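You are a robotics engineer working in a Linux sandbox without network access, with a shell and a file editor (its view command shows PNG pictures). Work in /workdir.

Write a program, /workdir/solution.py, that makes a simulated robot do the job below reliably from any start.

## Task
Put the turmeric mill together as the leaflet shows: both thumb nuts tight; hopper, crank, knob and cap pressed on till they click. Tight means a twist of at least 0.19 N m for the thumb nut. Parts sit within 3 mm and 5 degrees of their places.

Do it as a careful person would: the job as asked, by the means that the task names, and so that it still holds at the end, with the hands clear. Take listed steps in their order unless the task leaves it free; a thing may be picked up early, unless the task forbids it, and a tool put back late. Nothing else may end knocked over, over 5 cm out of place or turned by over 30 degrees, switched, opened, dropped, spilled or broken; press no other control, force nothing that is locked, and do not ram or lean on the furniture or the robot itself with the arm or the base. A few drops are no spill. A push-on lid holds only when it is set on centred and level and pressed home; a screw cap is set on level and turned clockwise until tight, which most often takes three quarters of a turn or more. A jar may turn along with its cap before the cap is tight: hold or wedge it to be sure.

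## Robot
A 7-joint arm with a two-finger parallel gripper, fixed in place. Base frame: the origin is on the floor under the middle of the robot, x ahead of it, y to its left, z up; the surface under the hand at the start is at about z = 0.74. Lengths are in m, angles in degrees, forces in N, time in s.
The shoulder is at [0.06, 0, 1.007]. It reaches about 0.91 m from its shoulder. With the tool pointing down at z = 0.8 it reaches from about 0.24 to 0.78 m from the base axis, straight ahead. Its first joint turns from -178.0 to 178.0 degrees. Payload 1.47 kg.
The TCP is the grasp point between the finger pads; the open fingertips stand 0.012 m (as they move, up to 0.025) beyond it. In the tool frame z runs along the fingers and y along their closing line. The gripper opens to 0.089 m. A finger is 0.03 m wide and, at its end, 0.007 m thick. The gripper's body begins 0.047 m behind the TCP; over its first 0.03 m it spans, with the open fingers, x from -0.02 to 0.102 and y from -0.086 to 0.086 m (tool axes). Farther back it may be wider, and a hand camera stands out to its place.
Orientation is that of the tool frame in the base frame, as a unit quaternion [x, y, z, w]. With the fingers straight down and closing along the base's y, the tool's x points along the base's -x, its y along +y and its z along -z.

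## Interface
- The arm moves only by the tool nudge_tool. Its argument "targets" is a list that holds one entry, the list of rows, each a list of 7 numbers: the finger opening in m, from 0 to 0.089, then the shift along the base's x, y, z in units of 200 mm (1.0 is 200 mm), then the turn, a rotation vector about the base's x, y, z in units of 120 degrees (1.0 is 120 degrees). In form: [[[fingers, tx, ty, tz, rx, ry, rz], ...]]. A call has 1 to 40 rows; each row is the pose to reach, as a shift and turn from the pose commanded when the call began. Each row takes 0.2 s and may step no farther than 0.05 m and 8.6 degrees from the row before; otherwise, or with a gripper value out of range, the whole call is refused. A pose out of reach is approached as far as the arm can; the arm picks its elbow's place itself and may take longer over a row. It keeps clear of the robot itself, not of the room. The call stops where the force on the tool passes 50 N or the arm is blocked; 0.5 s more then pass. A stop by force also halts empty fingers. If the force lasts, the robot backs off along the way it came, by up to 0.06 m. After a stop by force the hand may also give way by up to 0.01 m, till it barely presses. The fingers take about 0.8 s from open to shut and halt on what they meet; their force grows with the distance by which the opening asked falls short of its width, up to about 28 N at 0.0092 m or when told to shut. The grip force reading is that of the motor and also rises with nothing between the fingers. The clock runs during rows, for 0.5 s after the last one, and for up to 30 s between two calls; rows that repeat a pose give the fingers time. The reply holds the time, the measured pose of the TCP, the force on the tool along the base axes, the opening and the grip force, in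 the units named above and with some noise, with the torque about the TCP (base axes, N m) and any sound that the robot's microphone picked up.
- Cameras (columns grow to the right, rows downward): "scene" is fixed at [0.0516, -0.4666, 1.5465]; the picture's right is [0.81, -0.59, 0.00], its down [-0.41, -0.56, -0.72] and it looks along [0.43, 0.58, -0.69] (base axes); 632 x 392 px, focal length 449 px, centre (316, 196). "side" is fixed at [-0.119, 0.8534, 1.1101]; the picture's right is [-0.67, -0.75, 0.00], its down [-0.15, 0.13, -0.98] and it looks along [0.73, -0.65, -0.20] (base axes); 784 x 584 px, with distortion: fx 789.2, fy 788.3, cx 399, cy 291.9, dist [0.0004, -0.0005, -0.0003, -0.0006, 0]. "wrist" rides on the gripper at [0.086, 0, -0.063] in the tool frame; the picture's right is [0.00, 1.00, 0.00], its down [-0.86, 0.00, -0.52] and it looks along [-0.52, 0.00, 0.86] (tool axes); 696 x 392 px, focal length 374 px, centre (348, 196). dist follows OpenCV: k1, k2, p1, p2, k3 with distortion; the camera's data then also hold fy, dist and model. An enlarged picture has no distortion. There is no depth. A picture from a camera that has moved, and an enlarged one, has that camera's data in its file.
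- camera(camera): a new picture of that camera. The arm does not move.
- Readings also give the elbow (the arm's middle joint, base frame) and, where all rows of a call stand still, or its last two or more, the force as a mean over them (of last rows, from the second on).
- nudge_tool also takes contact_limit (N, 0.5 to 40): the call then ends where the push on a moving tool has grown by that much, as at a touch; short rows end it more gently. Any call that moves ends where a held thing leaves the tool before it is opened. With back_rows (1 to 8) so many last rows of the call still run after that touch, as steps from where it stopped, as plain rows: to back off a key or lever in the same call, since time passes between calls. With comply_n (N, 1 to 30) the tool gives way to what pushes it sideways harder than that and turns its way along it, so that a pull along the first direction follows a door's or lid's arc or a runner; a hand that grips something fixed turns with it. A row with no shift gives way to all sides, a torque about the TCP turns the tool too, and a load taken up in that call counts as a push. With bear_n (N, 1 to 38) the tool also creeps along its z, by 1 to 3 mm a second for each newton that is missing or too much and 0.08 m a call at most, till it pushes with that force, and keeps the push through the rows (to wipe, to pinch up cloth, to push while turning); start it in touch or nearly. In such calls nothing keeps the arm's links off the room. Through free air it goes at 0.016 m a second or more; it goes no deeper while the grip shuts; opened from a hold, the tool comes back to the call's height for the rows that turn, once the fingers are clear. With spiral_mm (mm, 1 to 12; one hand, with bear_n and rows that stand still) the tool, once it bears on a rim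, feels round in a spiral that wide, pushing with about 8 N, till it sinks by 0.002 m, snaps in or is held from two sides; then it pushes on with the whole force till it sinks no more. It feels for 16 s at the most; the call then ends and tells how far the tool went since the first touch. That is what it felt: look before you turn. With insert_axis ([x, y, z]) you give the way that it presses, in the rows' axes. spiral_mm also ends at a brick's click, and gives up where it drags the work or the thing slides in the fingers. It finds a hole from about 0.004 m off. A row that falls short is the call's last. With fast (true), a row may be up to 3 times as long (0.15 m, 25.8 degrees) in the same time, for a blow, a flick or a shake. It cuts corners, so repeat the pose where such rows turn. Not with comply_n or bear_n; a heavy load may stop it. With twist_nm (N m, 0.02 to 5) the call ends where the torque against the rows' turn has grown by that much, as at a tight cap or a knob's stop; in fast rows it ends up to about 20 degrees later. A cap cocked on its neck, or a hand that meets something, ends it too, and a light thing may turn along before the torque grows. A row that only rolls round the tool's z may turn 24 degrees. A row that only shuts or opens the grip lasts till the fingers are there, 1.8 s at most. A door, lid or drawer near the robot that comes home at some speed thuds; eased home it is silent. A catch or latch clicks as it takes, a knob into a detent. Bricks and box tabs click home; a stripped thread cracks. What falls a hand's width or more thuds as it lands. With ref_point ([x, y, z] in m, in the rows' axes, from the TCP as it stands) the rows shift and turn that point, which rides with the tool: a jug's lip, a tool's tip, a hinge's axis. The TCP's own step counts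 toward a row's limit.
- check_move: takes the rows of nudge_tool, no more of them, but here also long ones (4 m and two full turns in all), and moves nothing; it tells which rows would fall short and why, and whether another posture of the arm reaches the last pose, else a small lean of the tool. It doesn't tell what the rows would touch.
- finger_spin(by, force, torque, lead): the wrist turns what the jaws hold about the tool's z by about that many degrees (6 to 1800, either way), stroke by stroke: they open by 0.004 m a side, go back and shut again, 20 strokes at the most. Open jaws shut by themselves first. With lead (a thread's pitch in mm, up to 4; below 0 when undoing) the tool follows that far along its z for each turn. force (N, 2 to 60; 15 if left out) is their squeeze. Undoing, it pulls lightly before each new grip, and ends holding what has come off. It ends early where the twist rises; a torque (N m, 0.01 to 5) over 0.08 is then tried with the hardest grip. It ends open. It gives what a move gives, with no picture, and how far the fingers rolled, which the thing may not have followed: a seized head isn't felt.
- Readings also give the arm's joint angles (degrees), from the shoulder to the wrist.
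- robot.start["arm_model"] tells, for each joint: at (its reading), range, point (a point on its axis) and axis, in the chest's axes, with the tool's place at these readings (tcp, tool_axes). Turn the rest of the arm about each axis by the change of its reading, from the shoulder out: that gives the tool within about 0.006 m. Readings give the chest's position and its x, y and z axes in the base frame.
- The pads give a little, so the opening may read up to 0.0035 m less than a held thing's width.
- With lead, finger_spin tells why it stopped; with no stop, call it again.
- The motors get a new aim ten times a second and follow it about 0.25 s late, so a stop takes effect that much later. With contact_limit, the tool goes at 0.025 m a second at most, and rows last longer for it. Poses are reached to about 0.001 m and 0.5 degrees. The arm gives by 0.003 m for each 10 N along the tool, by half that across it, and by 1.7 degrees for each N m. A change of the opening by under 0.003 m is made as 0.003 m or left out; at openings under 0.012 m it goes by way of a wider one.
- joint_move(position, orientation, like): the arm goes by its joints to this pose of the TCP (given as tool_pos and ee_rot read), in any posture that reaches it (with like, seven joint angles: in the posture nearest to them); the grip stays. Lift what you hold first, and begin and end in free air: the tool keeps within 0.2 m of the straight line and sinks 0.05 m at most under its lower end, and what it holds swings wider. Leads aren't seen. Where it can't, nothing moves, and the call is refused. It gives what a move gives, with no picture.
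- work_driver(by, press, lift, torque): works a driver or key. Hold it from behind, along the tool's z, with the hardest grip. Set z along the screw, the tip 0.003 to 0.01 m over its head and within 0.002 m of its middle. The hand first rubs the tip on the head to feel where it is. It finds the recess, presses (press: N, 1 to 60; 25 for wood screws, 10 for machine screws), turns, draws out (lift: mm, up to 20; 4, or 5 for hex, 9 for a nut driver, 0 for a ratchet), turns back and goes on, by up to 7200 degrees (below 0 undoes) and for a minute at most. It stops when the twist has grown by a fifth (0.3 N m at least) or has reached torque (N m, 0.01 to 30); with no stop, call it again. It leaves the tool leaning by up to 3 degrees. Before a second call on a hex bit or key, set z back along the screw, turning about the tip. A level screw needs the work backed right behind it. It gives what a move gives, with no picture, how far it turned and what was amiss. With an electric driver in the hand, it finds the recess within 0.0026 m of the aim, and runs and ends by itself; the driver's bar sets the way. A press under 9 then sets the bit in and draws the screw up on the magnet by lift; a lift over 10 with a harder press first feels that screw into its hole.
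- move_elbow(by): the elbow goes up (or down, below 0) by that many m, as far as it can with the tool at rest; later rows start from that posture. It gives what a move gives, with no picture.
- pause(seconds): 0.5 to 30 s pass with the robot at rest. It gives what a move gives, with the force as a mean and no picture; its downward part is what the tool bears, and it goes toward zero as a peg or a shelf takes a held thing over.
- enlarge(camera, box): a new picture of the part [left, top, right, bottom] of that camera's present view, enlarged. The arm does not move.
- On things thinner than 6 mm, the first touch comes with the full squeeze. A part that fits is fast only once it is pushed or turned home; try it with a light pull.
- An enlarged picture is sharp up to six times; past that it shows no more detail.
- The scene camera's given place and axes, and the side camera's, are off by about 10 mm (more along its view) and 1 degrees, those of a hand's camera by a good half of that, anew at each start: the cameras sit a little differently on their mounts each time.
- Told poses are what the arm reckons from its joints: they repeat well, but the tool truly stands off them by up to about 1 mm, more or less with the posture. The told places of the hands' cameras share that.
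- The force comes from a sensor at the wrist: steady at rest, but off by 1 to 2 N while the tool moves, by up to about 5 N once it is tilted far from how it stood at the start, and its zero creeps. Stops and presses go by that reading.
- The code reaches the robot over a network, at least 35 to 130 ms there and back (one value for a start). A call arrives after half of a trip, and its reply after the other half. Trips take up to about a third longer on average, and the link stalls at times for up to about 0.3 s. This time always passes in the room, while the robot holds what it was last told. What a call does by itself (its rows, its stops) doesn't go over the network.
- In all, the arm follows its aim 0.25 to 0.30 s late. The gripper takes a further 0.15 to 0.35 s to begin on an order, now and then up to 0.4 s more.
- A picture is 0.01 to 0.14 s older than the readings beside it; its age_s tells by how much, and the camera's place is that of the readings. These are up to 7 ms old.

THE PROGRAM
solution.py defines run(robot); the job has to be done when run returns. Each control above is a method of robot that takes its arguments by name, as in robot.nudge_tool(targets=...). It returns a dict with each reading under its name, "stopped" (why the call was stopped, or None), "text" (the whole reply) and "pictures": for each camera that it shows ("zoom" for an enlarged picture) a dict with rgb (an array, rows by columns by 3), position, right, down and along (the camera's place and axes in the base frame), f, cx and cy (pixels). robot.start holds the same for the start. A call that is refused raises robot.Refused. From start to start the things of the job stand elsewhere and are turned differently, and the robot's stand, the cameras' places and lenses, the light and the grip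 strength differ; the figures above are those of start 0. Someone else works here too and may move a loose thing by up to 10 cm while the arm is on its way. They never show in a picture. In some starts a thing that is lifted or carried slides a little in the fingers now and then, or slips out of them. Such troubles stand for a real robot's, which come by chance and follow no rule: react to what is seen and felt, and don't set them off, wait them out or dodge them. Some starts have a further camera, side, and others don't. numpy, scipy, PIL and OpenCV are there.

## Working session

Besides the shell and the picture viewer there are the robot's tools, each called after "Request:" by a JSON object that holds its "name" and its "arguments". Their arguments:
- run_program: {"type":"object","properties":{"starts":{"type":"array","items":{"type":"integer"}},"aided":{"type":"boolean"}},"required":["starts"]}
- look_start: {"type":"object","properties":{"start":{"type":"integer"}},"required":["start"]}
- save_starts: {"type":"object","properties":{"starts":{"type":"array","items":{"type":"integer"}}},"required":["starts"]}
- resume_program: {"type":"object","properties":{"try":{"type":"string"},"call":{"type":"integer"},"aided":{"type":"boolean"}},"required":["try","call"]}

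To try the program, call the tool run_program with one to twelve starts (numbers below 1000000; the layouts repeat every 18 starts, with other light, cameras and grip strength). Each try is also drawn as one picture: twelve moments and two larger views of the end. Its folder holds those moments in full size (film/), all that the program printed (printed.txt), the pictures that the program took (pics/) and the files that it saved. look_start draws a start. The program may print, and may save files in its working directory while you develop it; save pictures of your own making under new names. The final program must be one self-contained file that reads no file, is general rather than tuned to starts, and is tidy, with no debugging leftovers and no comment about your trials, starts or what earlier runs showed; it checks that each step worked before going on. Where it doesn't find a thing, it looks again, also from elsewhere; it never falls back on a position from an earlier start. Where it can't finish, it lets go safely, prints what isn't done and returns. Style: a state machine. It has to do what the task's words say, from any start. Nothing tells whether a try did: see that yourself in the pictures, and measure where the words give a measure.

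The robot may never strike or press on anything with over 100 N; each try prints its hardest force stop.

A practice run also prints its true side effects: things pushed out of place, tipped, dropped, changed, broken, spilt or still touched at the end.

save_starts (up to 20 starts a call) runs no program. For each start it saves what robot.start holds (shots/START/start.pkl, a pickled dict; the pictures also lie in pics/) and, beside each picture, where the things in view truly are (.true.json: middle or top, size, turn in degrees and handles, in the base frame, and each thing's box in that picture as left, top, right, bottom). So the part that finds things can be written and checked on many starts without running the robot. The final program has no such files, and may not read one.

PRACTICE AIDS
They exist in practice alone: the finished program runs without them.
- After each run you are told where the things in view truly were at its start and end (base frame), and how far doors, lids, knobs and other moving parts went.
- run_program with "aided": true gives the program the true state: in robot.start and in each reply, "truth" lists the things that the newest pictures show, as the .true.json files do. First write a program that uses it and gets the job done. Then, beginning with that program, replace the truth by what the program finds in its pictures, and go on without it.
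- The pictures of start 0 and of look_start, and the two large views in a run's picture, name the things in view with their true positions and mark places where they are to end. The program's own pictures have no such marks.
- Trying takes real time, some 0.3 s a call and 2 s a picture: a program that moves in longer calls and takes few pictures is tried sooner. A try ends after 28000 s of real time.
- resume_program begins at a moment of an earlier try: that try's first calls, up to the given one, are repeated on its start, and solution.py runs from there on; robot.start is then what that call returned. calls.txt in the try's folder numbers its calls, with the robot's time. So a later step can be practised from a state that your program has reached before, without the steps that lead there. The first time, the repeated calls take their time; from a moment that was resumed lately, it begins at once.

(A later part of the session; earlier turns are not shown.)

```bash
cd /workdir && cat dev/x_dev.py; cat dev/t_state.py; cat dev/sm.py; cat dev/lg.sh; ls runs/071_start95 | head -30
```

```text
import pickle,time,traceback
np.set_printoptions(suppress=True,linewidth=200)
def log(*a):
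    s=' '.join(str(np.round(x,2)) if isinstance(x,(np.ndarray,float,np.floating)) else str(x) for x in a); open('log.txt','a').write(s+'\n')
def dump(v): return dict(rgb=v.rgb,position=v.told.p,right=v.told.R[:,0],down=v.told.R[:,1],along=v.told.R[:,2],f=v.f,cx=v.centre[0]+.5,cy=v.centre[1]+.5)
NS=[0]; A=[None]; LAST={}; NCALL=[0]
def snap(name,view,items=()):
    im=(255*(view.rgb/255.)**0.75).astype(np.uint8)
    for sh,pose,*scr in items:
        o=Outline(view,sh,pose,scr[0] if scr else ())
        for u in o.pixels(pose)[0]: cv2.circle(im,(int(round(u[0]*16)),int(round(u[1]*16))),10,(255,0,255),-1,cv2.LINE_AA,4)
    NS[0]+=1; cv2.imwrite(f's{NS[0]:03d}_{name.replace(" ","_")}.jpg',im[:,:,::-1]); return f's{NS[0]:03d}'
def wrapm(cls,name,after=None,before=None):
    f=getattr(cls,name)
    def g(self,*a,**k):
        c=before(self,*a,**k) if before else None
        r=f(self,*a,**k)
        if after: after(self,r,c,*a,**k)
        return r
    g.__name__=name; setattr(cls,name,g)
def where():
    a=A[0]; p=(a.hand.pose.p if a.hand.part else a.arm.pose.outer([0,0,tip_length(a.arm.width)]))
    return ((a.bench.mill.pose.inner(p) if a.bench.mill else p)/MM).round(1)
def _look(s,v,c,*a,**k):
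    LAST['view']=v; NCALL[0]+=1
    LAST.setdefault('views',[]).append((NCALL[0],v.told.p,v.told.R,v.f,v.centre,v.opening))
wrapm(Arm,'look',_look)
def _call(s,r,c,control,aim=None,**k):
    NCALL[0]+=1; x=s.reading; opts={n:v for n,v in k.items() if n in('contact_limit','bear_n','spiral_mm')}
    extra={n:v for n,v in x.items() if n in('heard','fingers rolled')}
    if r or extra or opts or (np.linalg.norm(s.force)>4 and not LAST.get("quiet")): log('   #%d'%NCALL[0],control[:6],*opts.values(),'t',x['time_s'],where(),'F',s.force,'w',round(s.width*1000,1),(r or '')[:60],extra or '')
wrapm(Arm,'call',_call)
for n in 'survey choose search approach set_down lower_in slide_in tighten release check press tick_off inspect recover give_up take_again put_back turn_crank push_scoop'.split():
    def _b(s,n=n):
        if n=='recover' or n=='give_up':
            log('!!',n,s.trouble,'#%d'%NCALL[0],s.arm.reading['time_s'],where()); print('!',int(s.arm.reading['time_s']),s.job.kind.name if s.todo else '',s.trouble[:70])
        elif n not in('choose','tick_off','release','check'): log(' ' if n!='approach' else '==',n.replace('approach','pick'),s.move.part.kind.name if s.move else '','#%d'%NCALL[0],'t',s.arm.reading['time_s'],*((s.move.part.pose.p.round(3).tolist(),'tilt',round(s.move.part.tilt),'lean',s.move.grip.lean,'cost',s.move.grip.cost,'seat' if s.move.to_seat else s.move.goal.p) if n=='approach' else ()))
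        if n in('choose',): savestate(s)
    wrapm(Assembly,n,before=_b)
KINDS={k.name:k for k in [MILL,LEAFLET,HOLDER]+[j.kind for j in JOBS]}
def savestate(s):
    b=s.bench; a=s.arm
    LAST.setdefault('states',{})[NCALL[0]]=dict(things=[(t.kind.name,t.pose.p,t.pose.R,t.score,t.loose) for t in b.things],flags=[(t.studied,t.leaning) for t in b.things],z=b.table_z,shade=b.table_shade,clutter=b.clutter,fallen=[k.name for k in b.fallen],todo=len(s.todo),mount=(a.mount.p,a.mount.R),offset=np.median(a.offsets,0),aim=(a.aim.p,a.aim.R),opening=a.opening,start={n:s.robot.start[n] for n in('arm_model','chest position')})
def _cal(s,r,c): log('mount',s.arm.mount.p/MM,turn_vector(s.arm.mount.R),'mill',s.mill.pose.p/MM,s.mill.pose.yaw,s.mill.score)
wrapm(Bench,'calibrate',_cal)
def _stock(s,r,c,views,**k):
    new=[t for t in s.things if t not in c]; gone=[t for t in c if t not in s.things]
    f=lambda T:' '.join(f'{t.kind.name[:9]}({t.middle[0]:.2f},{t.middle[1]:.2f}{",T%d"%round(t.tilt) if t.tilt>20 else ""}){t.score:.2f}' for t in T)
    if new or gone: log('  stock +',f(new),'-',f(gone),snap('stock',views[-1],[(t.shape,t.pose) for t in s.things if t.loose]) if views else '')
wrapm(Bench,'take_stock',_stock,lambda s,v,**k:list(s.things))
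wrapm(Bench,'find_clutter',lambda s,r,c,v:log('clutter',len(s.clutter),'near',int((s.clutter[:,1]>-.4).sum()),'leaflet',[(t.pose.p.round(3),round(t.score,2)) for t in s.things if t.kind is LEAFLET]))
wrapm(Bench,'follow_leaflet',lambda s,r,c,v:[log('  LEAFLET moved',(t.pose.p-c[0].p)/MM,t.pose.yaw-c[0].yaw) for t in s.things if t.kind is LEAFLET and t.pose is not c[0]],lambda s,v:[t.pose for t in s.things if t.kind is LEAFLET])
wrapm(Bench,'examine',lambda s,r,c,t:log('  found',(t.pose.p-c.p)/MM,turn_vector(t.pose.R@c.R.T).round(1),r,snap(t.kind.name+'_hover',LAST['view'],[(t.shape,t.pose,s.screens([LAST['view']],t))])),lambda s,t:t.pose)
wrapm(Bench,'study',lambda s,r,c,t:log('  study',t.kind.name,'#%d'%NCALL[0],t.middle.round(3).tolist(),'tilt',round(c),'->',round(t.tilt),'LEANING'*int(t.leaning),r,snap(t.kind.name+'_study',LAST['view'],[(t.shape,t.pose,s.screens([LAST['view']],t))])),lambda s,t:t.tilt)
wrapm(Hand,'regard',lambda s,r,c,*a,**k:log('  inhand',(s.grasp.outer(s.grip.point)-c.outer(s.grip.point))/MM,turn_vector(s.grasp.R@c.R.T).round(1),_fit([LAST['view']],s.part.shape,LAST['view'].tool@s.grasp,(.01,)*6,(.5,),s.bench.screens([LAST['view']]))[1],'' if r else 'ASKEW',where(),snap(s.part.kind.name+'_hand',LAST['view'],[(s.part.shape,LAST['view'].tool@s.grasp,s.bench.screens([LAST['view']]))])),lambda s,*a,**k:s.grasp)
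wrapm(Bench,'locate',lambda s,r,c,t,V,rises:log('  measure',t.kind.name,len(V),s.mill.pose.R.T@(r[0].p-t.pose.p)/MM,turn_vector(r[0].R@t.pose.R.T).round(1),r[1],snap(t.kind.name+'_seat',V[-1],[(t.shape,r[0],s.screens(V,t))])))
wrapm(Bench,'follow_crank',lambda s,r,c,t:log('  follow',t.kind.name,r,s.mill.pose.inner(t.pose.p)/MM,t.pose.yaw-s.mill.pose.yaw,snap('follow',LAST['view'],[(t.shape,t.pose)])))
def _pass(s,r,c,rows,*a):
    LAST['tried']=LAST.get('tried',0)+1
    if r: log('  route',LAST.pop('tried'),len(rows),'z',round((rows[len(rows)//3].p[2]-TABLE_Z)*1000),'cpu',time.process_time()-LAST['t0'])
wrapm(Planner,'passable',_pass); wrapm(Planner,'convey',before=lambda s,*a:LAST.update(t0=time.process_time(),tried=0))
wrapm(Planner,'travel',before=lambda s,g,b,p,load=None:load and log('  HIGH carry',LAST.get('tried')))
_fit=fit
def fit(views,shape,pose,*a,**k):
    r=_fit(views,shape,pose,*a,**k)
    if LAST.get('sight') is not None and shape is not A[0].hand.part.shape: LAST['sight'].append((views[0],shape,r,a[2]))
    return r
def _sight(s,way,c):
    L=LAST.pop('sight'); L=L[:1]+sorted(L[1:],key=lambda x:np.linalg.norm((x[2][0].p-way(185).p)[:2]))[:1]; log('  sight',s.bench.mill.pose.inner(way(s.job.entry).p)/MM,[round(r[1],2) for _,_,r,_ in L],snap(s.job.kind.name+'_sight',L[-1][0],[(L[-1][1],L[-1][2][0],L[-1][3])]))
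wrapm(Assembly,'sight',_sight,lambda s:LAST.update(sight=[]))
def _swing(s,r,c,goal,j):
    K=s.kinematics; M=[K.forward(q)[0].p for q in np.radians(np.linspace(c[0],j,13))]; bend=np.linalg.norm(M-np.linspace(M[0],M[-1],13),axis=1).max()
    LAST.setdefault('stages',[]).append((NCALL[0],c[0],j,s.joints,s.reading['time_s']-c[1],bend,LAST.get('room'),LAST['control']))
    if LAST['control']!='joint_move': log('  REFUSED #%d'%NCALL[0],'from',c[0],'like',j.round(1),'got',s.joints)
wrapm(Arm,'swing',_swing,lambda s,*a:(s.joints,s.reading['time_s']))
wrapm(Arm,'call',before=lambda s,control,*a,**k:LAST.update(control=control))
wrapm(Planner,'swing_room',lambda s,r,*a:LAST.update(room=r))
wrapm(Planner,'travel',lambda s,r,c,*a:LAST['cross']>1 and log('  REPLAN',LAST['cross']),lambda s,*a:LAST.update(cross=0))
def _cross(s,*a):
    LAST['cross']=LAST.get('cross',0)+1
    if LAST['cross']>1: log('  again: real',s.arm.joints,'nominal',s.kinematics.solve(s.arm.aim),'end',LAST['way'][3],'gap',LAST['way'][0]/MM,LAST['room']/MM,'z',s.arm.aim.p[2])
wrapm(Planner,'crossing',lambda s,r,*a:LAST.update(way=r),_cross)
wrapm(Arm,'raise_elbow',lambda s,r,c:r is not False and r is not np.False_ and log('  ELBOW',c[0],'->',s.joints,'nominal',s.kinematics.solve(s.aim),round(s.reading['time_s']-c[1],1),s.pose.gap(c[2]),r),lambda s:(s.joints,s.reading['time_s'],s.pose))
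RESUME=None
def resumed(robot):
    import base64,zlib
    st=pickle.loads(zlib.decompress(base64.b64decode(RESUME)))
    class R:
        start={**st['start'],**robot.start,**{k:v for k,v in robot.camera(camera='wrist').items() if k=='pictures' or k not in robot.start}}
        def __getattr__(s,n): return getattr(robot,n)
    s=Assembly(R()); b=s.bench; a=s.arm; NCALL[0]=st['call']+1
    b.things=[Thing(KINDS[n],Pose(p,R_),sc,lo) for n,p,R_,sc,lo in st['things']]; [(setattr(t,'studied',f[0]),setattr(t,'leaning',f[1])) for t,f in zip(b.things,st.get('flags',()))]; b.mill=b.fitted(MILL); b.surveyed=True; b.table_z=st['z']; b.table_shade=st['shade']; b.clutter=st['clutter']
    b.fallen={KINDS[n] for n in st['fallen']}; s.todo=JOBS[len(JOBS)-st['todo']:]; b.wanted=Counter([HOLDER]+[j.kind for j in s.todo])
    a.mount.p,a.mount.R=st['mount']; a.offsets=[st['offset']]*5; a.aim=Pose(*st['aim']) if st['exact'] else a.pose; a.opening=st['opening'] if st['exact'] else a.width
    s.survey=s.choose; return s
def run(robot):
    A[0]=s=Assembly(robot) if not RESUME else resumed(robot); t=time.process_time()
    try: s.run()
    except Exception: log(traceback.format_exc()); print(traceback.format_exc()[-300:])
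    log('END t',s.arm.reading['time_s'],'cpu',time.process_time()-t,'todo',len(s.todo))
    pickle.dump(dict(states=LAST.get('states'),views=LAST.get('views'),stages=LAST.get('stages')),open('state.pkl','wb'))
# offline: rebuild an Assembly from a saved state
exec(open('/workdir/dev/meas.py').read())
import time,json,glob
class Fk:
    class Refused(Exception): pass
    def __init__(s,n): s.start=pickle.load(open(f'/workdir/shots/0/start.pkl','rb'))
def state(run,call):
    P=pickle.load(open(f'/workdir/runs/{run}/state.pkl','rb')); S=P['states']; k=max(k for k in S if k<=call); st=S[k]
    f=Fk(0); f.start.update(st['start']); s=Assembly(f); b=s.bench; a=s.arm
    b.things=[Thing(KINDS[n],Pose(p,R_),sc,lo) for n,p,R_,sc,lo in st['things']]; b.mill=b.fitted(MILL); b.surveyed=True; b.table_z=st['z']; b.table_shade=st['shade']; b.clutter=st['clutter']
    b.fallen={KINDS[n] for n in st['fallen']}; s.todo=JOBS[len(JOBS)-st['todo']:]; b.wanted=Counter([HOLDER]+[j.kind for j in s.todo])
    a.mount.p,a.mount.R=st['mount']; a.aim=Pose(*st['aim']); s.P=P; s.dir=f'/workdir/runs/{run}'
    return s
def view(s,call):
    from PIL import Image
    n,p,R,f,c,o=next(v for v in s.P['views'] if v[0]==call)
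    for g in sorted(glob.glob(s.dir+'/pics/*.json')):
        j=json.load(open(g))
        if np.allclose(j['position'],p,atol=2e-4) and abs(j['f']-f)<.1 and abs(j['cx']-.5-c[0])<.1:
            return View(dict(j,rgb=np.array(Image.open(g[:-4]+'png').convert('RGB'))),s.arm.mount,o)
import sys,re,glob,numpy as np
for d in sorted(glob.glob(f'/workdir/runs/{sys.argv[1]}_*'),key=lambda s:int(s.split('start')[-1])):
    L=open(d+'/log.txt').read()
    F=[np.linalg.norm(np.array(m.split(),float)) for m in re.findall(r'F \[(.*?)\]',L)]
    cur=None; snaps=[]; tw=[]; notes=[]; sights={}
    for l in L.splitlines():
        m=re.match(r'== pick (.*) #',l)
        if m: cur=m[1]
        if 'snap' in l or 'click' in l and 'heard' in l: snaps.append(cur[:3])
        if 'finger' in l and 'twist' in l: tw.append(re.search(r'\[(.*?)\]',l)[1].split()[2])
        if 'sight [' in l: sights[cur]=sights.get(cur,0)+1
        if 'crack' in l or 'thud' in l or 'HIGH' in l or 'take_again' in l or 'turn_crank' in l or 'put_back' in l: notes.append(cur[:6]+':'+re.search('crack|thud|HIGH|take_again|turn_crank|put_back',l)[0])
    print(d.split('_')[-1],'snaps',','.join(snaps),'twist',tw,'maxF',round(max(F)),'picks',L.count('== pick'),'resight',{k:v for k,v in sights.items() if v>1+(k=='thumb nut')},*notes,re.search(r'cpu \S+ todo \d+',L)[0] if 'END' in L else '')
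#!/bin/bash
# lg.sh run from_regex nlines : part of a log without the call lines
sed -n "/$2/,\$p" /workdir/runs/$1/log.txt | grep -v '^   #' | head -${3:-30} | cut -c1-200
calls.txt
film
film.png
log.txt
pics
printed.txt
s001_stock.jpg
s002_ring_burr_hover.jpg
s003_ring_burr_hand.jpg
s004_ring_burr_sight.jpg
s005_ring_burr_seat.jpg
s006_bush_hover.jpg
s007_bush_hand.jpg
s008_scoop_hover.jpg
s009_scoop_hand.jpg
s010_scoop_hover.jpg
s011_scoop_hand.jpg
s012_scoop_sight.jpg
s013_scoop_seat.jpg
s014_spindle_hover.jpg
s015_spindle_hand.jpg
s016_spindle_sight.jpg
s017_spindle_seat.jpg
s018_spacer_hover.jpg
s019_spacer_hand.jpg
s020_spacer_sight.jpg
s021_spacer_hand.jpg
s022_spacer_sight.jpg
s023_spacer_hand.jpg
s024_spacer_sight.jpg
```

```bash
cd /workdir && sed -n '/== pick spindle/,/== pick cone/p' runs/071_start95/log.txt | cut -c1-190
```

```text
== pick spindle #109 t 172.1 [0.552, 0.32, 0.745] tilt 0 lean 0 cost 0.42 seat
  found [-0.18 -0.23 -0.01] [-0.   0.5  0. ] 0.7 s014
   #116 nudge_ 5 t 183.0 [-294.7  -64.    90.4] F [-0.5 -0.3 -0.4] w 26.0  
  lower_in spindle #118 t 186.0
  route 3 21 z 197 cpu 0.12
  inhand [ 0.2  -0.03  0.  ] [-0.   0.1  0. ] 0.73  [ -0.3  -0.9 139.6] s015
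  sight [-0.    0.09 95.89] [0.75] s016
   #123 nudge_ 6 t 196.8 [-0.3  0.1 56. ] F [-0.1 -0.3 -1.2] w 9.6  
  measure spindle 1 [-0.32  0.87  0.  ] [-0.   0.2  0. ] 0.52 s017
== pick spacer #129 t 202.9 [0.693, 0.202, 0.741] tilt 0 lean 0 cost 0.94 seat
  found [0.19 0.07 0.01] [0. 0. 0.] 0.89 s018
   #137 nudge_ 5 t 214.0 [-176.2   76.6    2.1] F [-0.6 -0.2  0. ] w 31.6  
  lower_in spacer #139 t 217.0
  route 1 20 z 107 cpu 0.09
  inhand [-0.4  -0.21 -0.  ] [-0. -0. -0.] 0.85  [  0.8  -0.1 199.2] s019
  sight [  0.13   0.13 184.84] [0.72, 0.31] s020
   #145 nudge_ 6 t 225.0 [ -0.6  -0.3 175.8] F [-0.1  0.3  0.6] w 15.5 stopped in row 5: the force on the tool changed by as much a 
   #146 nudge_ 6 t 226.1 [ -0.5   0.7 175.7] F [-1.7  1.1  0.4] w 15.5 stopped in row 3: the force on the tool changed by as much a 
  route 1 6 z 222 cpu 0.03
  inhand [-0.27  0.    0.  ] [-0. -0.  0.] 0.83  [  1.5   0.1 201.7] s021
  sight [ -0.1    0.   184.78] [0.73, 0.42] s022
   #153 nudge_ 6 t 232.7 [ -0.1   0.1 175.6] F [-0.1  0.7  0.6] w 15.5 stopped in row 6: the force on the tool changed by as much a 
   #154 nudge_ 6 t 233.8 [ -0.2   0.2 175.5] F [0.  1.1 0.2] w 15.5 stopped in row 3: the force on the tool changed by as much a 
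   #155 nudge_ 9 2.5 t 250.9 [  0.3   0.1 174.1] F [-0.7  2.8  8.4] w 14.9  
   #156 nudge_ 6 t 252.1 [  0.    1.  173.8] F [-0.6  0.8 -0.4] w 14.9 stopped in row 3: the force on the tool changed by as much a 
  route 1 6 z 222 cpu 0.02
  inhand [0.07 0.04 0.84] [ -0.  -15.1  -0. ] 0.8  [  1.8  -0.1 204.3] s023
  sight [ -0.15   0.09 184.83] [0.7, 0.42] s024
   #163 nudge_ 6 t 259.4 [  0.7   1.4 174.1] F [-0.5 -0.2  0.2] w 14.9 stopped in row 6: the force on the tool changed by as much a 
   #164 nudge_ 6 t 260.6 [ -0.3   0.5 174.1] F [-0.4 -0.2  0.3] w 14.9 stopped in row 3: the force on the tool changed by as much a 
   #165 nudge_ 9 2.5 t 277.8 [ -1.4   1.2 174.2] F [-0.4  0.1  7.8] w 14.9  
   #166 nudge_ 6 t 278.9 [ -1.9   3.5 173.4] F [-0.6 -0.2 -0.2] w 14.9 stopped in row 3: the force on the tool changed by as much a 
  route 1 6 z 223 cpu 0.03
  inhand [0.22 0.   0.  ] [0. 0. 0.] 0.82  [ -0.1  -0.2 208.6] s025
  sight [ -0.38   0.13 185.15] [0.67, 0.46] s026
   #173 nudge_ 6 t 286.3 [ -0.1   0.8 173.3] F [-0.1  0.7  0.3] w 14.9 stopped in row 7: the force on the tool changed by as much a 
   #174 nudge_ 6 t 287.4 [ -0.8  -0.6 173.5] F [-0.3 -0.1  0.2] w 14.9 stopped in row 3: the force on the tool changed by as much a 
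   #175 nudge_ 9 2.5 t 304.6 [ -0.2  -0.5 173.3] F [-0.1  2.6  7.7] w 14.9  
   #176 nudge_ 6 t 305.6 [ -0.4  -1.8 173.2] F [0.2 2.3 0. ] w 14.9 stopped in row 2: the force on the tool changed by as much a 
!! recover the spacer does not go in #176 305.6 [ -0.4  -1.8 173.2]
  put_back spacer #176 t 305.6
   #177 nudge_ 15 t 307.6 [  1.5  -2.3 198.9] F [-0.8  0.4 -0.5] w 14.9  
  set_down spacer #177 t 307.6
  route 1 21 z 227 cpu 0.07
  inhand [ 0.08  0.02 -0.35] [-0. -5. -0.] 0.85  [-174.3   75.4   15.5] s027
   #180 nudge_ 2 t 314.4 [-173.7   75.5    2.5] F [-0.6  0.1 -0.3] w 14.9 stopped in row 5: the force on the tool changed by as much a 
  study spacer #190 [0.693, 0.202, 0.747] tilt 0 -> 0  0.76 s028
== pick spacer #190 t 326.1 [0.693, 0.202, 0.741] tilt 0 lean 0 cost 0.93 seat
  found [-0.06  0.07 -0.02] [0. 0. 0.] 0.89 s029
   #197 nudge_ 5 t 338.2 [-176.5   76.6    2.4] F [-0.5  0.  -0.5] w 32.5  
   #199 nudge_ 10 t 342.9 [-176.9   76.8   55.5] F [-0.6  0.  -0.4] w 14.9  
  lower_in spacer #199 t 342.9
  route 1 20 z 107 cpu 0.08
  inhand [-0.19 -0.18  0.  ] [ 0.  -0.1 -0. ] 0.85  [  0.4  -0.8 198.9] s030
  sight [  0.02   0.15 184.97] [0.73, 0.42] s031
   #205 nudge_ 6 t 351.1 [ -1.2   0.1 176.1] F [0.2 1.8 0.2] w 14.9 stopped in row 6: the force on the tool changed by as much a 
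   #206 nudge_ 6 t 352.2 [ -1.1  -0.2 176.2] F [0.  3.1 0.6] w 14.9 stopped in row 3: the force on the tool changed by as much a 
  route 1 6 z 223 cpu 0.02
  inhand [-0.03 -0.01 -0.  ] [ 0.  -0.1 -0. ] 0.85  [  2.1   0.7 201.8] s032
  sight [ -0.08  -0.14 184.98] [0.74, 0.36] s033
   #213 nudge_ 6 t 358.2 [  2.3   0.6 184.6] F [-0.3  0.   0.3] w 14.9 stopped in row 3: the force on the tool changed by as much a 
   #214 nudge_ 6 t 359.4 [ -0.3   0.1 184.6] F [-0.2 -0.3 -0.4] w 14.9 stopped in row 3: the force on the tool changed by as much a 
   #215 nudge_ 9 2.5 t 377.4 [ -3.2  -1.3 175.3] F [-0.9 -0.3  7.1] w 14.9  
   #216 nudge_ 6 t 378.6 [ -2.9  -0.2 172.7] F [-0.8 -0.1 -0.8] w 14.9 stopped in row 3: the force on the tool changed by as much a 
  route 1 6 z 223 cpu 0.02
  inhand [0.   0.13 5.33] [ 0.  -5.4 -0. ] 0.64  [  0.5   0.3 200.4] s034
  sight [  0.12  -0.11 184.93] [0.74, 0.38] s035
   #223 nudge_ 6 t 386.1 [ -0.2   0.6 170.1] F [-0.5  0.   0.6] w 14.9 stopped in row 8: the force on the tool changed by as much a 
   #224 nudge_ 6 t 387.3 [  0.3   0.3 170. ] F [-0.8 -0.1 -0.2] w 14.9 stopped in row 3: the force on the tool changed by as much a 
   #225 nudge_ 9 2.5 t 405.1 [ -0.6  -1.  161.1] F [-1.3  7.9  8.6] w 14.9  
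   #226 nudge_ 6 t 406.1 [ -0.3  -0.9 160.6] F [-0.5  1.2 -0.4] w 14.9 stopped in row 3: the force on the tool changed by as much a 
  route 1 6 z 228 cpu 0.02
  inhand [ 1.01  0.04 -0.  ] [-0.  0. -0.] 0.59  [ -1.1   0.1 209. ] s036
  sight [  7.92  -0.26 185.08] [0.7, 0.56] s037
   #233 nudge_ 6 t 413.4 [  8.6   0.1 180.9] F [-0.2  0.2  0.3] w 14.9 stopped in row 5: the force on the tool changed by as much a 
   #234 nudge_ 6 t 414.5 [  9.6   0.4 180.6] F [-0.2  0.1  0.2] w 14.9 stopped in row 3: the force on the tool changed by as much a 
   #235 nudge_ 9 2.5 t 423.7 [ 16.   -1.  103.9] F [-0.5  0.   0.7] w 14.9 stopped in row 3: it sank and bears again, or is held from t 
   #236 nudge_ 6 t 425.1 [ 15.8  -0.5 120.4] F [-0.5  0.1 -0.8] w 14.9  
  measure spacer 1 [0.34 0.23 0.  ] [ 0. -0. -0.] 0.92 s038
== pick cone burr #242 t 431.4 [0.704, 0.284, 0.741] tilt 0 lean 0 cost 0.84 seat
```

```bash
cd /workdir && cat dev/mont.py; cd runs/071_start95; python3 ../../dev/mont.py /tmp/m.jpg 3 0.8 0 s017* s019* s020* s021* s022* s023* s024* s025* s026* 2>&1 | tail -3
```

```text
import sys
from PIL import Image, ImageDraw
# usage: mont.py out cols scale crop(0/1) files...
out,cols,sc,crop=sys.argv[1],int(sys.argv[2]),float(sys.argv[3]),int(sys.argv[4]); fs=sys.argv[5:]
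ims=[]
for f in fs:
    im=Image.open(f).convert('RGB')
    if crop: w,h=im.size; im=im.crop(((w-h)//2,0,(w+h)//2,h))
    im=im.resize((int(im.width*sc),int(im.height*sc)),Image.LANCZOS); ImageDraw.Draw(im).text((3,3),f.split('/')[-1][:-4],fill=(255,255,0)); ims.append(im)
W=max(i.width for i in ims);H=max(i.height for i in ims)
M=Image.new('RGB',(W*cols,H*((len(ims)+cols-1)//cols)))
for k,im in enumerate(ims): M.paste(im,((k%cols)*W,(k//cols)*H))
M.save(out)
```

View /tmp/m.jpg

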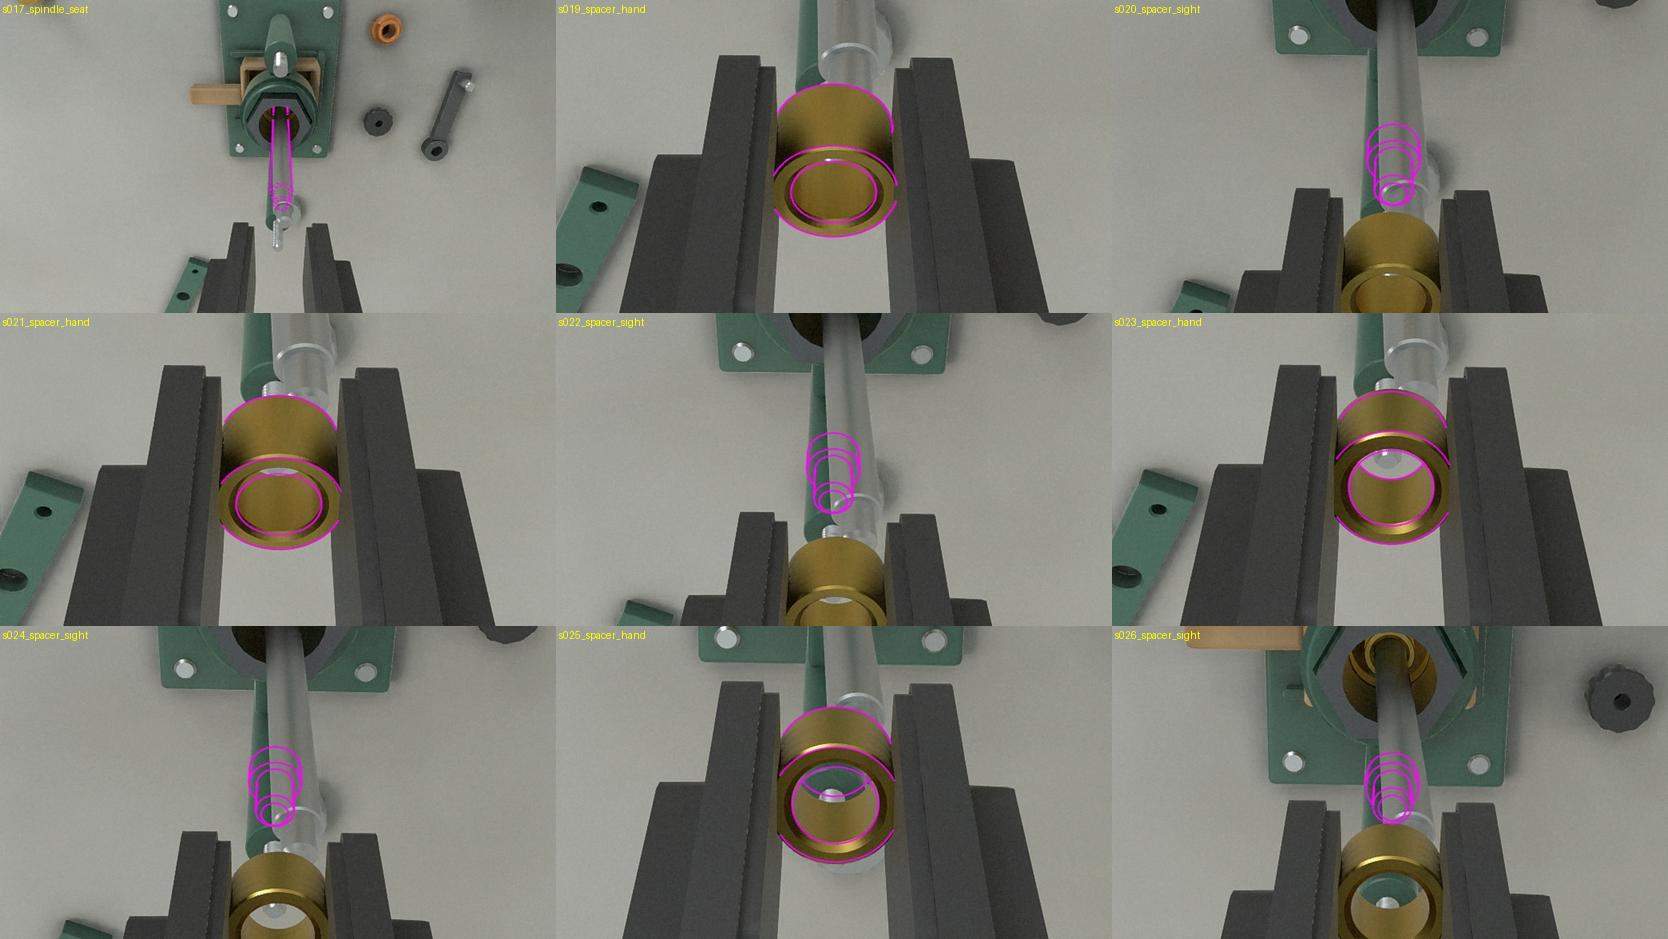

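```bash
cd /workdir/runs/071_start95; python3 ../../dev/mont.py /tmp/m.jpg 3 0.8 0 s031* s033* s035* s037* s038* s041* s042* s045* s046* 2>&1 | tail -3; sed -n '/== pick cone/,/== pick hopper/p' log.txt | cut -c1-170; cd ..; for r in 064 071 047; do grep -h -A14 '== pick spacer' ${r}_*/log.txt 2>/dev/null | grep sight | cut -c1-60 | tr '\n' ';' | sed 's/  sight//g; s/ s0[0-9]*//g'; echo; done
```

```text
== pick cone burr #242 t 431.4 [0.704, 0.284, 0.741] tilt 0 lean 0 cost 0.84 seat
  found [-0.07 -0.06 -0.14] [0. 0. 0.] 0.86 s039
   #249 nudge_ 5 t 441.4 [-260.3   87.7   17.1] F [-0.7 -0.1 -0.4] w 31.9  
  lower_in cone burr #251 t 444.4
  route 1 23 z 98 cpu 0.09
  inhand [-0.11 -0.17  0.  ] [-0.  0. -0.] 0.87  [  0.1  -0.5 213.2] s040
  sight [  0.33   0.49 184.95] [0.74, 0.74] s041
   #257 nudge_ 6 t 456.4 [  0.1   0.4 104.7] F [-0.6  0.1 -0.6] w 16.1  
  measure cone burr 1 [-0.29  0.33  0.  ] [-0.  0. -0.] 0.62 s042
== pick auger #263 t 462.6 [0.701, 0.072, 0.741] tilt 0 lean 0 cost 0.71 seat
  found [-0.05 -0.05  0.05] [0. 0. 0.] 0.67 s043
   #270 nudge_ 5 t 475.7 [-48.1  85.    4.1] F [-0.6  0.3 -0.3] w 36.9  
  lower_in auger #272 t 478.7
  route 6 29 z 84 cpu 0.2
  inhand [-0.4  -0.35  0.  ] [ 0.  0. -0.] 0.71  [  1.   -0.2 206.5] s044
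  sight [  0.43   0.54 184.91] [0.75, 0.75] s045
   #278 nudge_ 6 t 491.5 [ -0.2  -0.1 119.2] F [-0.3 -0.1 -0.3] w 20.1  
  measure auger 1 [-0.5   0.08  0.  ] [ 0.1 -0.1 -0. ] 0.52 s046
== pick hopper #284 t 498.1 [0.766, -0.394, 0.741] tilt 0 lean 30 cost 3.41 [ 0.48 -0.42  0.74]
 [  0.23   0.27 184.83] [0.69, 0.77]; [  0.02  -0.16 185.25] [0.66, 0.78]; [ -0.08   0.42 184.96] [0.72, 0.79]; [ -0.16   0.01 184.88] [0.69, 0.77]; [ -0.3   -0.1  184.64] [0.77, 0.79]; [ -0.25  -0.22 184.92] [0.75, 0.8]; [ -0.43  -0.32 184.97] [0.75, 0.83]; [  0.1    0.28 184.89] [0.71, 0.8]; [ -0.34  -0.75 185.17] [0.68, 0.75]; [ -0.47  -0.33 185.03] [0.71, 0.8]; [  0.58  -0.38 185.27] [0.68, 0.77]; [  0.25   0.09 184.97] [0.64, 0.79];
 [  0.3    0.14 184.84] [0.72, 0.82]; [ -0.06   0.52 185.06] [0.62, 0.74]; [  0.06   0.13 185.  ] [0.66, 0.77]; [ -0.17  -0.03 184.9 ] [0.71, 0.71]; [ -0.48  -0.05 184.87] [0.78, 0.8]; [ -0.37   0.15 184.95] [0.71, 0.8]; [ -0.14  -0.44 184.9 ] [0.73, 0.81]; [  0.13   0.13 184.84] [0.72, 0.31]; [ -0.1    0.   184.78] [0.73, 0.42]; [  0.02   0.15 184.97] [0.73, 0.42]; [ -0.08  -0.14 184.98] [0.74, 0.36]; [  0.18   0.2  184.85] [0.67, 0.73]; [ -0.37   0.1  184.88] [0.77, 0.77]; [ -0.05  -0.07 184.91] [0.71, 0.78]; [ -0.08  -0.12 185.11] [0.75, 0.79];
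```

View /tmp/m.jpg

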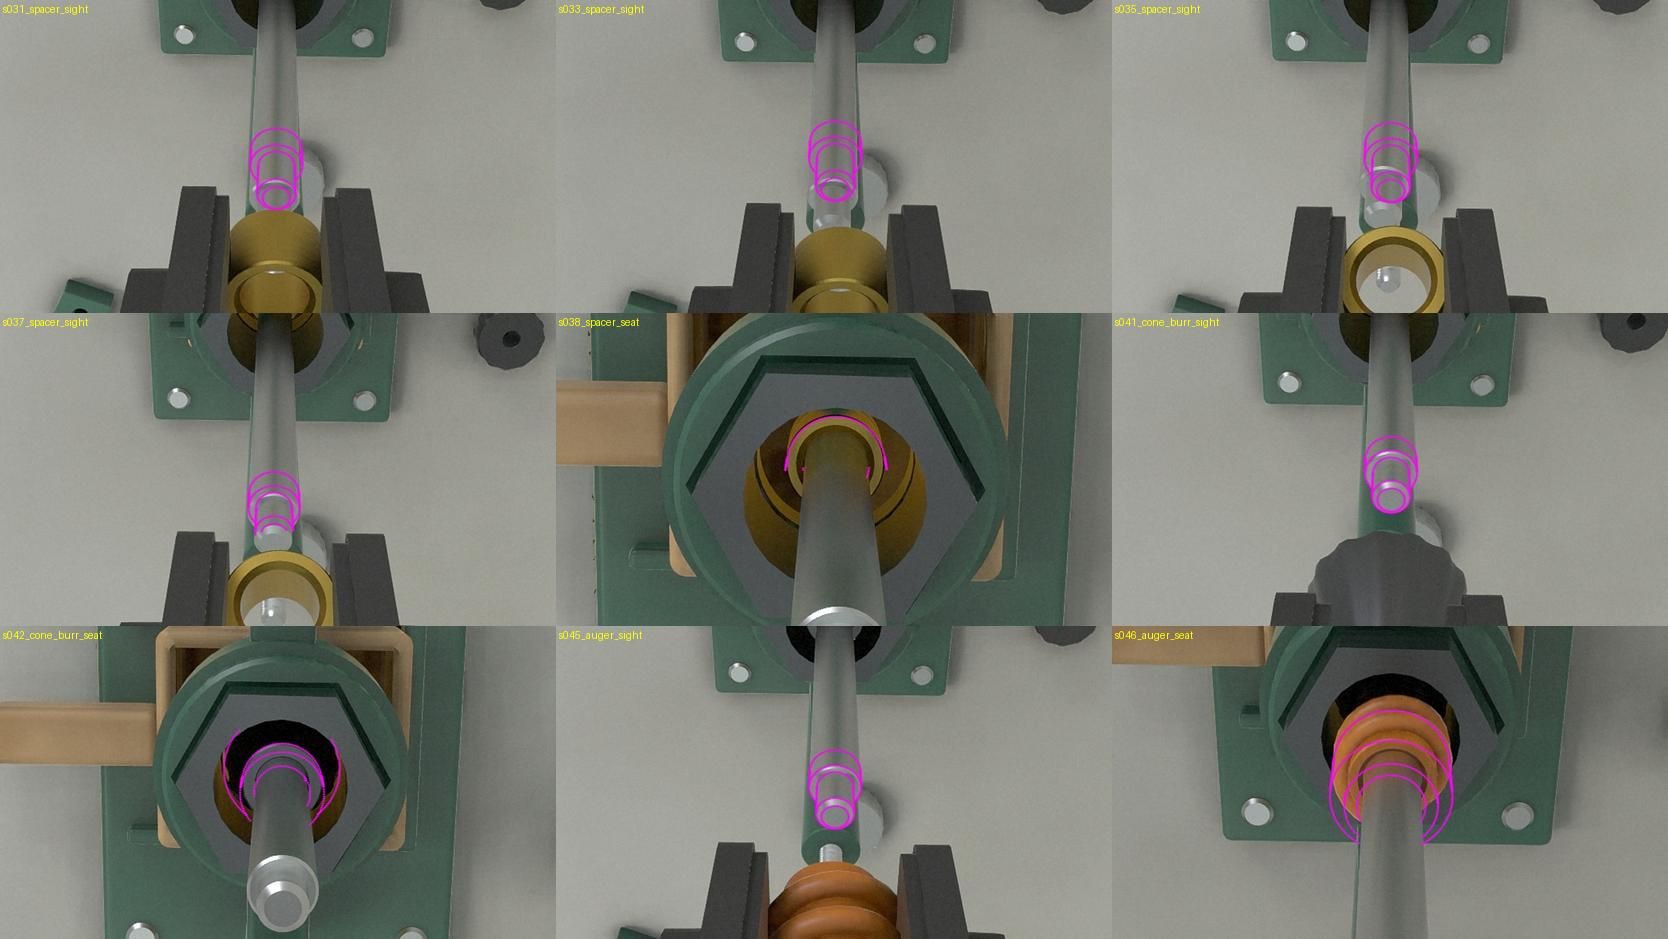

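```bash
cd /workdir/runs; python3 ../dev/mont.py /tmp/m.jpg 3 0.8 0 071_start95/s038* $(ls 071_start9[4678]/s*spacer_seat.jpg 071_start10[0-3]/s*spacer_seat.jpg | head -5) 071_start95/s042* $(ls 071_start9[46]/s*cone_burr_seat.jpg | head -2); grep -h "measure spacer" 0{47,64,71}_*/log.txt | awk '{print $(NF-1)}' | tr '\n' ' '; echo; cat ../dev/p3_vision.py | sed -n 1,200p
```

```text
0.89 0.94 0.92 0.93 0.89 0.95 0.96 0.94 0.96 0.96 0.89 0.87 0.92 0.89 0.91 0.9 0.94 0.9 0.92 0.92 0.89 0.94 0.91 0.97 

# ---------------------------------------------------------------- seeing

WIDE_OPEN = 0.089
TOLD_CAMERA = Pose([0.0862, 0, -0.0632], turn([0, -31.13, 0]) @ turn([0, 0, 90]))


class View:
    """A picture with its camera. The camera's x is right, its y down, its z ahead."""

    def __init__(self, picture, mount, opening=WIDE_OPEN):
        axes = np.array([picture["right"], picture["down"], picture["along"]]).T
        self.told = Pose(picture["position"], Rotation.from_matrix(axes).as_matrix())
        self.mount = mount
        self.f, self.centre = picture["f"], np.array([picture["cx"], picture["cy"]]) - 0.5
        self.rgb = np.ascontiguousarray(picture["rgb"])
        self.extent = np.array(self.rgb.shape[1::-1])
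        self.tones = cv2.GaussianBlur(np.log(self.rgb.astype(np.float32) + 20), (0, 0), 0.8)
        self.tool = self.told @ TOLD_CAMERA.inverse()
        self.opening = opening

    @property
    def camera(self):
        return self.told @ self.mount

    @cached_property
    def fingers(self):
        return finger_shape(self.opening), self.tool

    def project(self, P):
        Q = self.camera.inner(P)
        return self.centre + self.f * Q[..., :2] / np.maximum(Q[..., 2:], 1e-3)

    def rays(self, pixels):
        Q = (np.asarray(pixels, float) - self.centre) / self.f
        return np.concatenate([Q, np.ones_like(Q[..., :1])], -1) @ self.camera.R.T

    def at_height(self, pixels, z):
        rays, eye = self.rays(pixels), self.camera.p
        return eye + rays * (z - eye[2]) / np.minimum(rays[..., 2:], -1e-3)

    def pixel_size(self, point):
        return max(self.camera.inner(point)[2], 0.02) / self.f

    def shows(self, pixels, margin=2):
        return ((pixels > margin) & (pixels < self.extent - 1 - margin)).all(-1)

    def sample(self, image, pixels):
        pixels = np.asarray(pixels, np.float32)
        flat = pixels.reshape(len(pixels), -1, 2)
        values = cv2.remap(image, flat, None, cv2.INTER_LINEAR, borderMode=cv2.BORDER_REPLICATE)
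        return values.reshape(pixels.shape[:-1] + image.shape[2:])

    def silhouette(self, shape, pose):
        mask = np.zeros(self.extent[::-1], np.uint8)
        for lump in shape.lumps:
            points = pose.outer(lump)
            pixels = self.project(points[self.camera.inner(points)[:, 2] > 0.02])
            if len(pixels) > 2:
                cv2.fillConvexPoly(mask, cv2.convexHull(np.int32(pixels * 8)), 1, shift=3)
        return mask


class Outline:
    """The edges of a shape that one view should show."""

    NOISE = 0.012
    CLEAR = 0.03

    def __init__(self, view, shape, pose, screens=(), count=60):
        self.view = view
        eye = view.camera.p
        self.pixel = view.pixel_size(pose.outer(shape.middle))
        P, T = shape.edges(pose.inner(eye), max(shape.size / count, 2.5 * self.pixel))
        seen = view.shows(view.project(pose.outer(P)), 3)
        for screen, place in (view.fingers, *screens):
            seen &= ~screen.hides(place.inner(pose.outer(P)), place.inner(eye))
        self.P, self.T, self.share = P[seen], T[seen], seen.mean()

    def pixels(self, pose):
        """Where the edge points fall, and the directions across the edges."""
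        pixels = self.view.project(pose.outer(self.P))
        along = unit(self.view.project(pose.outer(self.P + 0.1 * MM * self.T)) - pixels)
        return pixels, along[:, ::-1] * [-1, 1]

    def match(self, pose, reach):
        """The likeliest edge within reach pixels of each point: its offset, normal and strength."""
        pixels, across = self.pixels(pose)
        span = int(reach) + 1
        line = pixels[:, None] + np.arange(-span - 2, span + 3)[:, None] * across[:, None]
        beside = across[:, None, ::-1] * [-1, 1]
        tones = sum(self.view.sample(self.view.tones, line + k * beside) for k in (-1.5, 0, 1.5)) / 3
        slope = np.linalg.norm(tones[:, 2:] - tones[:, :-2], axis=2) / 2
        steps = np.arange(-span, span + 1)
        left, mid, right = slope[:, :-2], slope[:, 1:-1], slope[:, 2:]
        strength = np.where((mid > left) & (mid >= right), np.clip(mid - self.NOISE, 0, None), 0)
        strength = strength / (strength + self.CLEAR)
        best = (strength * np.exp(-2 * (steps / reach) ** 2)).argmax(1)
        pick = np.arange(len(best)), best
        bend = np.minimum(left[pick] - 2 * mid[pick] + right[pick], -1e-9)
        return steps[best] + np.clip(0.5 * (left[pick] - right[pick]) / bend, -0.5, 0.5), across, strength[pick]

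    def equations(self, pose, pivot, reach):
        """How far (mm) each point is from its edge, and how shifting and turning the shape or the camera acts on that."""
        reach = max(reach * MM / self.pixel, 2.0)
        offset, across, strength = self.match(pose, reach)
        X, camera = pose.outer(self.P), self.view.camera
        Q = camera.inner(X)
        pull = np.c_[across, -(across * Q[:, :2]).sum(1) / Q[:, 2]]
        push = pull @ camera.R.T
        degree = math.radians(1) / MM
        J = np.c_[push, np.cross(X - pivot, push) * degree, -pull, -np.cross(Q, pull) * degree]
        size = Q[:, 2] / self.view.f / MM
        return J, offset * size, strength / (0.4 + size) ** 2, reach * size / 2.5

    def support(self, pose):
        """For each point, how plainly the picture has an edge there (0 to 1)."""
        reach = max(0.7 * MM / self.pixel, 2.0)
        offset, _, strength = self.match(pose, reach)
        return np.minimum(1.5 * strength, 1) * np.exp(-3 * (offset / reach) ** 2)

    def firmness(self, pose):
        """The support without that of edges which merely cross the outline."""
        offset = self.match(pose, max(0.7 * MM / self.pixel, 2.0))[0]
        step = np.linalg.norm(np.gradient(self.pixels(pose)[0], axis=0), axis=1)
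        return self.support(pose) * np.exp(-(4 * np.gradient(offset) / np.clip(step, 1, 5)) ** 2)


def fit(views, shape, pose, slack, reaches=(3, 2, 1.2, 0.7, 0.5), screens=(), pivot=None, axes=None, mount=None):
    """Draws a shape onto the edges in the views. Returns its pose and the share of its edges that is seen.

    slack tells how far it may be off: three shifts (mm) and three turns (degrees) along the axes.
    A given mount is the camera's, and is put right as well.
    """
    pivot = shape.middle if pivot is None else pivot
    axes = np.eye(3) if axes is None else axes
    slack = np.r_[slack, (10, 10, 10, 1, 1, 1) if mount else np.zeros(6)]
    ways = np.kron(np.diag([1, 1, 0, 0]), axes) + np.kron(np.diag([0, 0, 1, 1]), np.eye(3))
    ways = (ways * slack)[:, slack > 0]
    gone = np.zeros(ways.shape[1])
    drawn_at = None
    for reach in reaches:
        if drawn_at is None or mount or not pose.near(drawn_at, 0.8 * MM, 2):
            outlines = [Outline(view, shape, pose, screens) for view in views]
            outlines, drawn_at = [outline for outline in outlines if len(outline.P) > 5], pose
        if not outlines:
            return pose, 0.0
        rows = [outline.equations(pose, pose.outer(pivot), reach) for outline in outlines]
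        J, miss, weight, scale = (np.concatenate(column) for column in zip(*rows))
        J, x = J @ ways, np.zeros(len(gone))
        for _ in range(5):
            w = weight / (1 + ((J @ x - miss) / scale) ** 2) ** 2
            x = np.linalg.solve(J.T @ (w[:, None] * J) + np.eye(len(x)), J.T @ (w * miss) - gone)
        gone += x
        step = ways @ x
        pose = pose.turned(step[3:6], pose.outer(pivot)).shifted(step[:3] * MM)
        if mount:
            mount.p, mount.R = mount.outer(step[6:9] * MM), mount.R @ turn(step[9:])
    return pose, float(np.concatenate([outline.support(pose) for outline in outlines]).mean())


def explained(view, shape, pose, screens):
    """The share of the picture's edges within a shape's silhouette that the shape accounts for."""
    outline = Outline(view, shape, pose, screens, count=200)
    drawn = np.zeros(view.extent[::-1], np.uint8)
    columns, rows = np.int32(np.round(outline.pixels(pose)[0])).T
    drawn[rows, columns] = 1
    tones = blurred(view.tones, 1.5)
    slope = np.sqrt(sum(cv2.Sobel(tones, -1, *way, scale=1 / 8) ** 2 for way in ((1, 0), (0, 1))).sum(2))
    edges = ramp(slope, 0.022, 0.05) * view.silhouette(shape, pose)
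    for screen in (view.fingers, *screens):
        edges *= 1 - view.silhouette(*screen)
    return float(((edges * widened(drawn, max(4, MM / outline.pixel))).sum() + 1) / (edges.sum() + 1))


def likeness(views, shape, pose, screens):
    """How well a shape and close pictures of a thing agree, both ways round (0 to 1)."""
    outlines = [Outline(view, shape, pose, screens) for view in views]
    if min(len(outline.P) for outline in outlines) < 12:
        return 0.0
    firmness = min(outline.firmness(pose).mean() for outline in outlines)
    return float(firmness * np.mean([explained(view, shape, pose, screens) for view in views]) ** 0.5)


# A hue is the pair log(red / green), log(blue / green), less the table's: its angle, spread and least size.
HUES = {"red": (-3, 22, 0.45), "orange": (-45, 16, 0.55), "wood": (-56, 14, 0.24),
        "brass": (-75, 12, 0.33), "green": (196, 25, 0.18)}


def shades(view):
    return cv2.GaussianBlur(np.log(view.rgb.astype(np.float32) + 8), (0, 0), 0.8)


def ramp(value, none, full):
    return np.clip((value - none) / (full - none), 0, 1)


def blurred(image, sigma):
    return cv2.GaussianBlur(image, (0, 0), sigma)
grep: 047_*/log.txt: No such file or directory
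```

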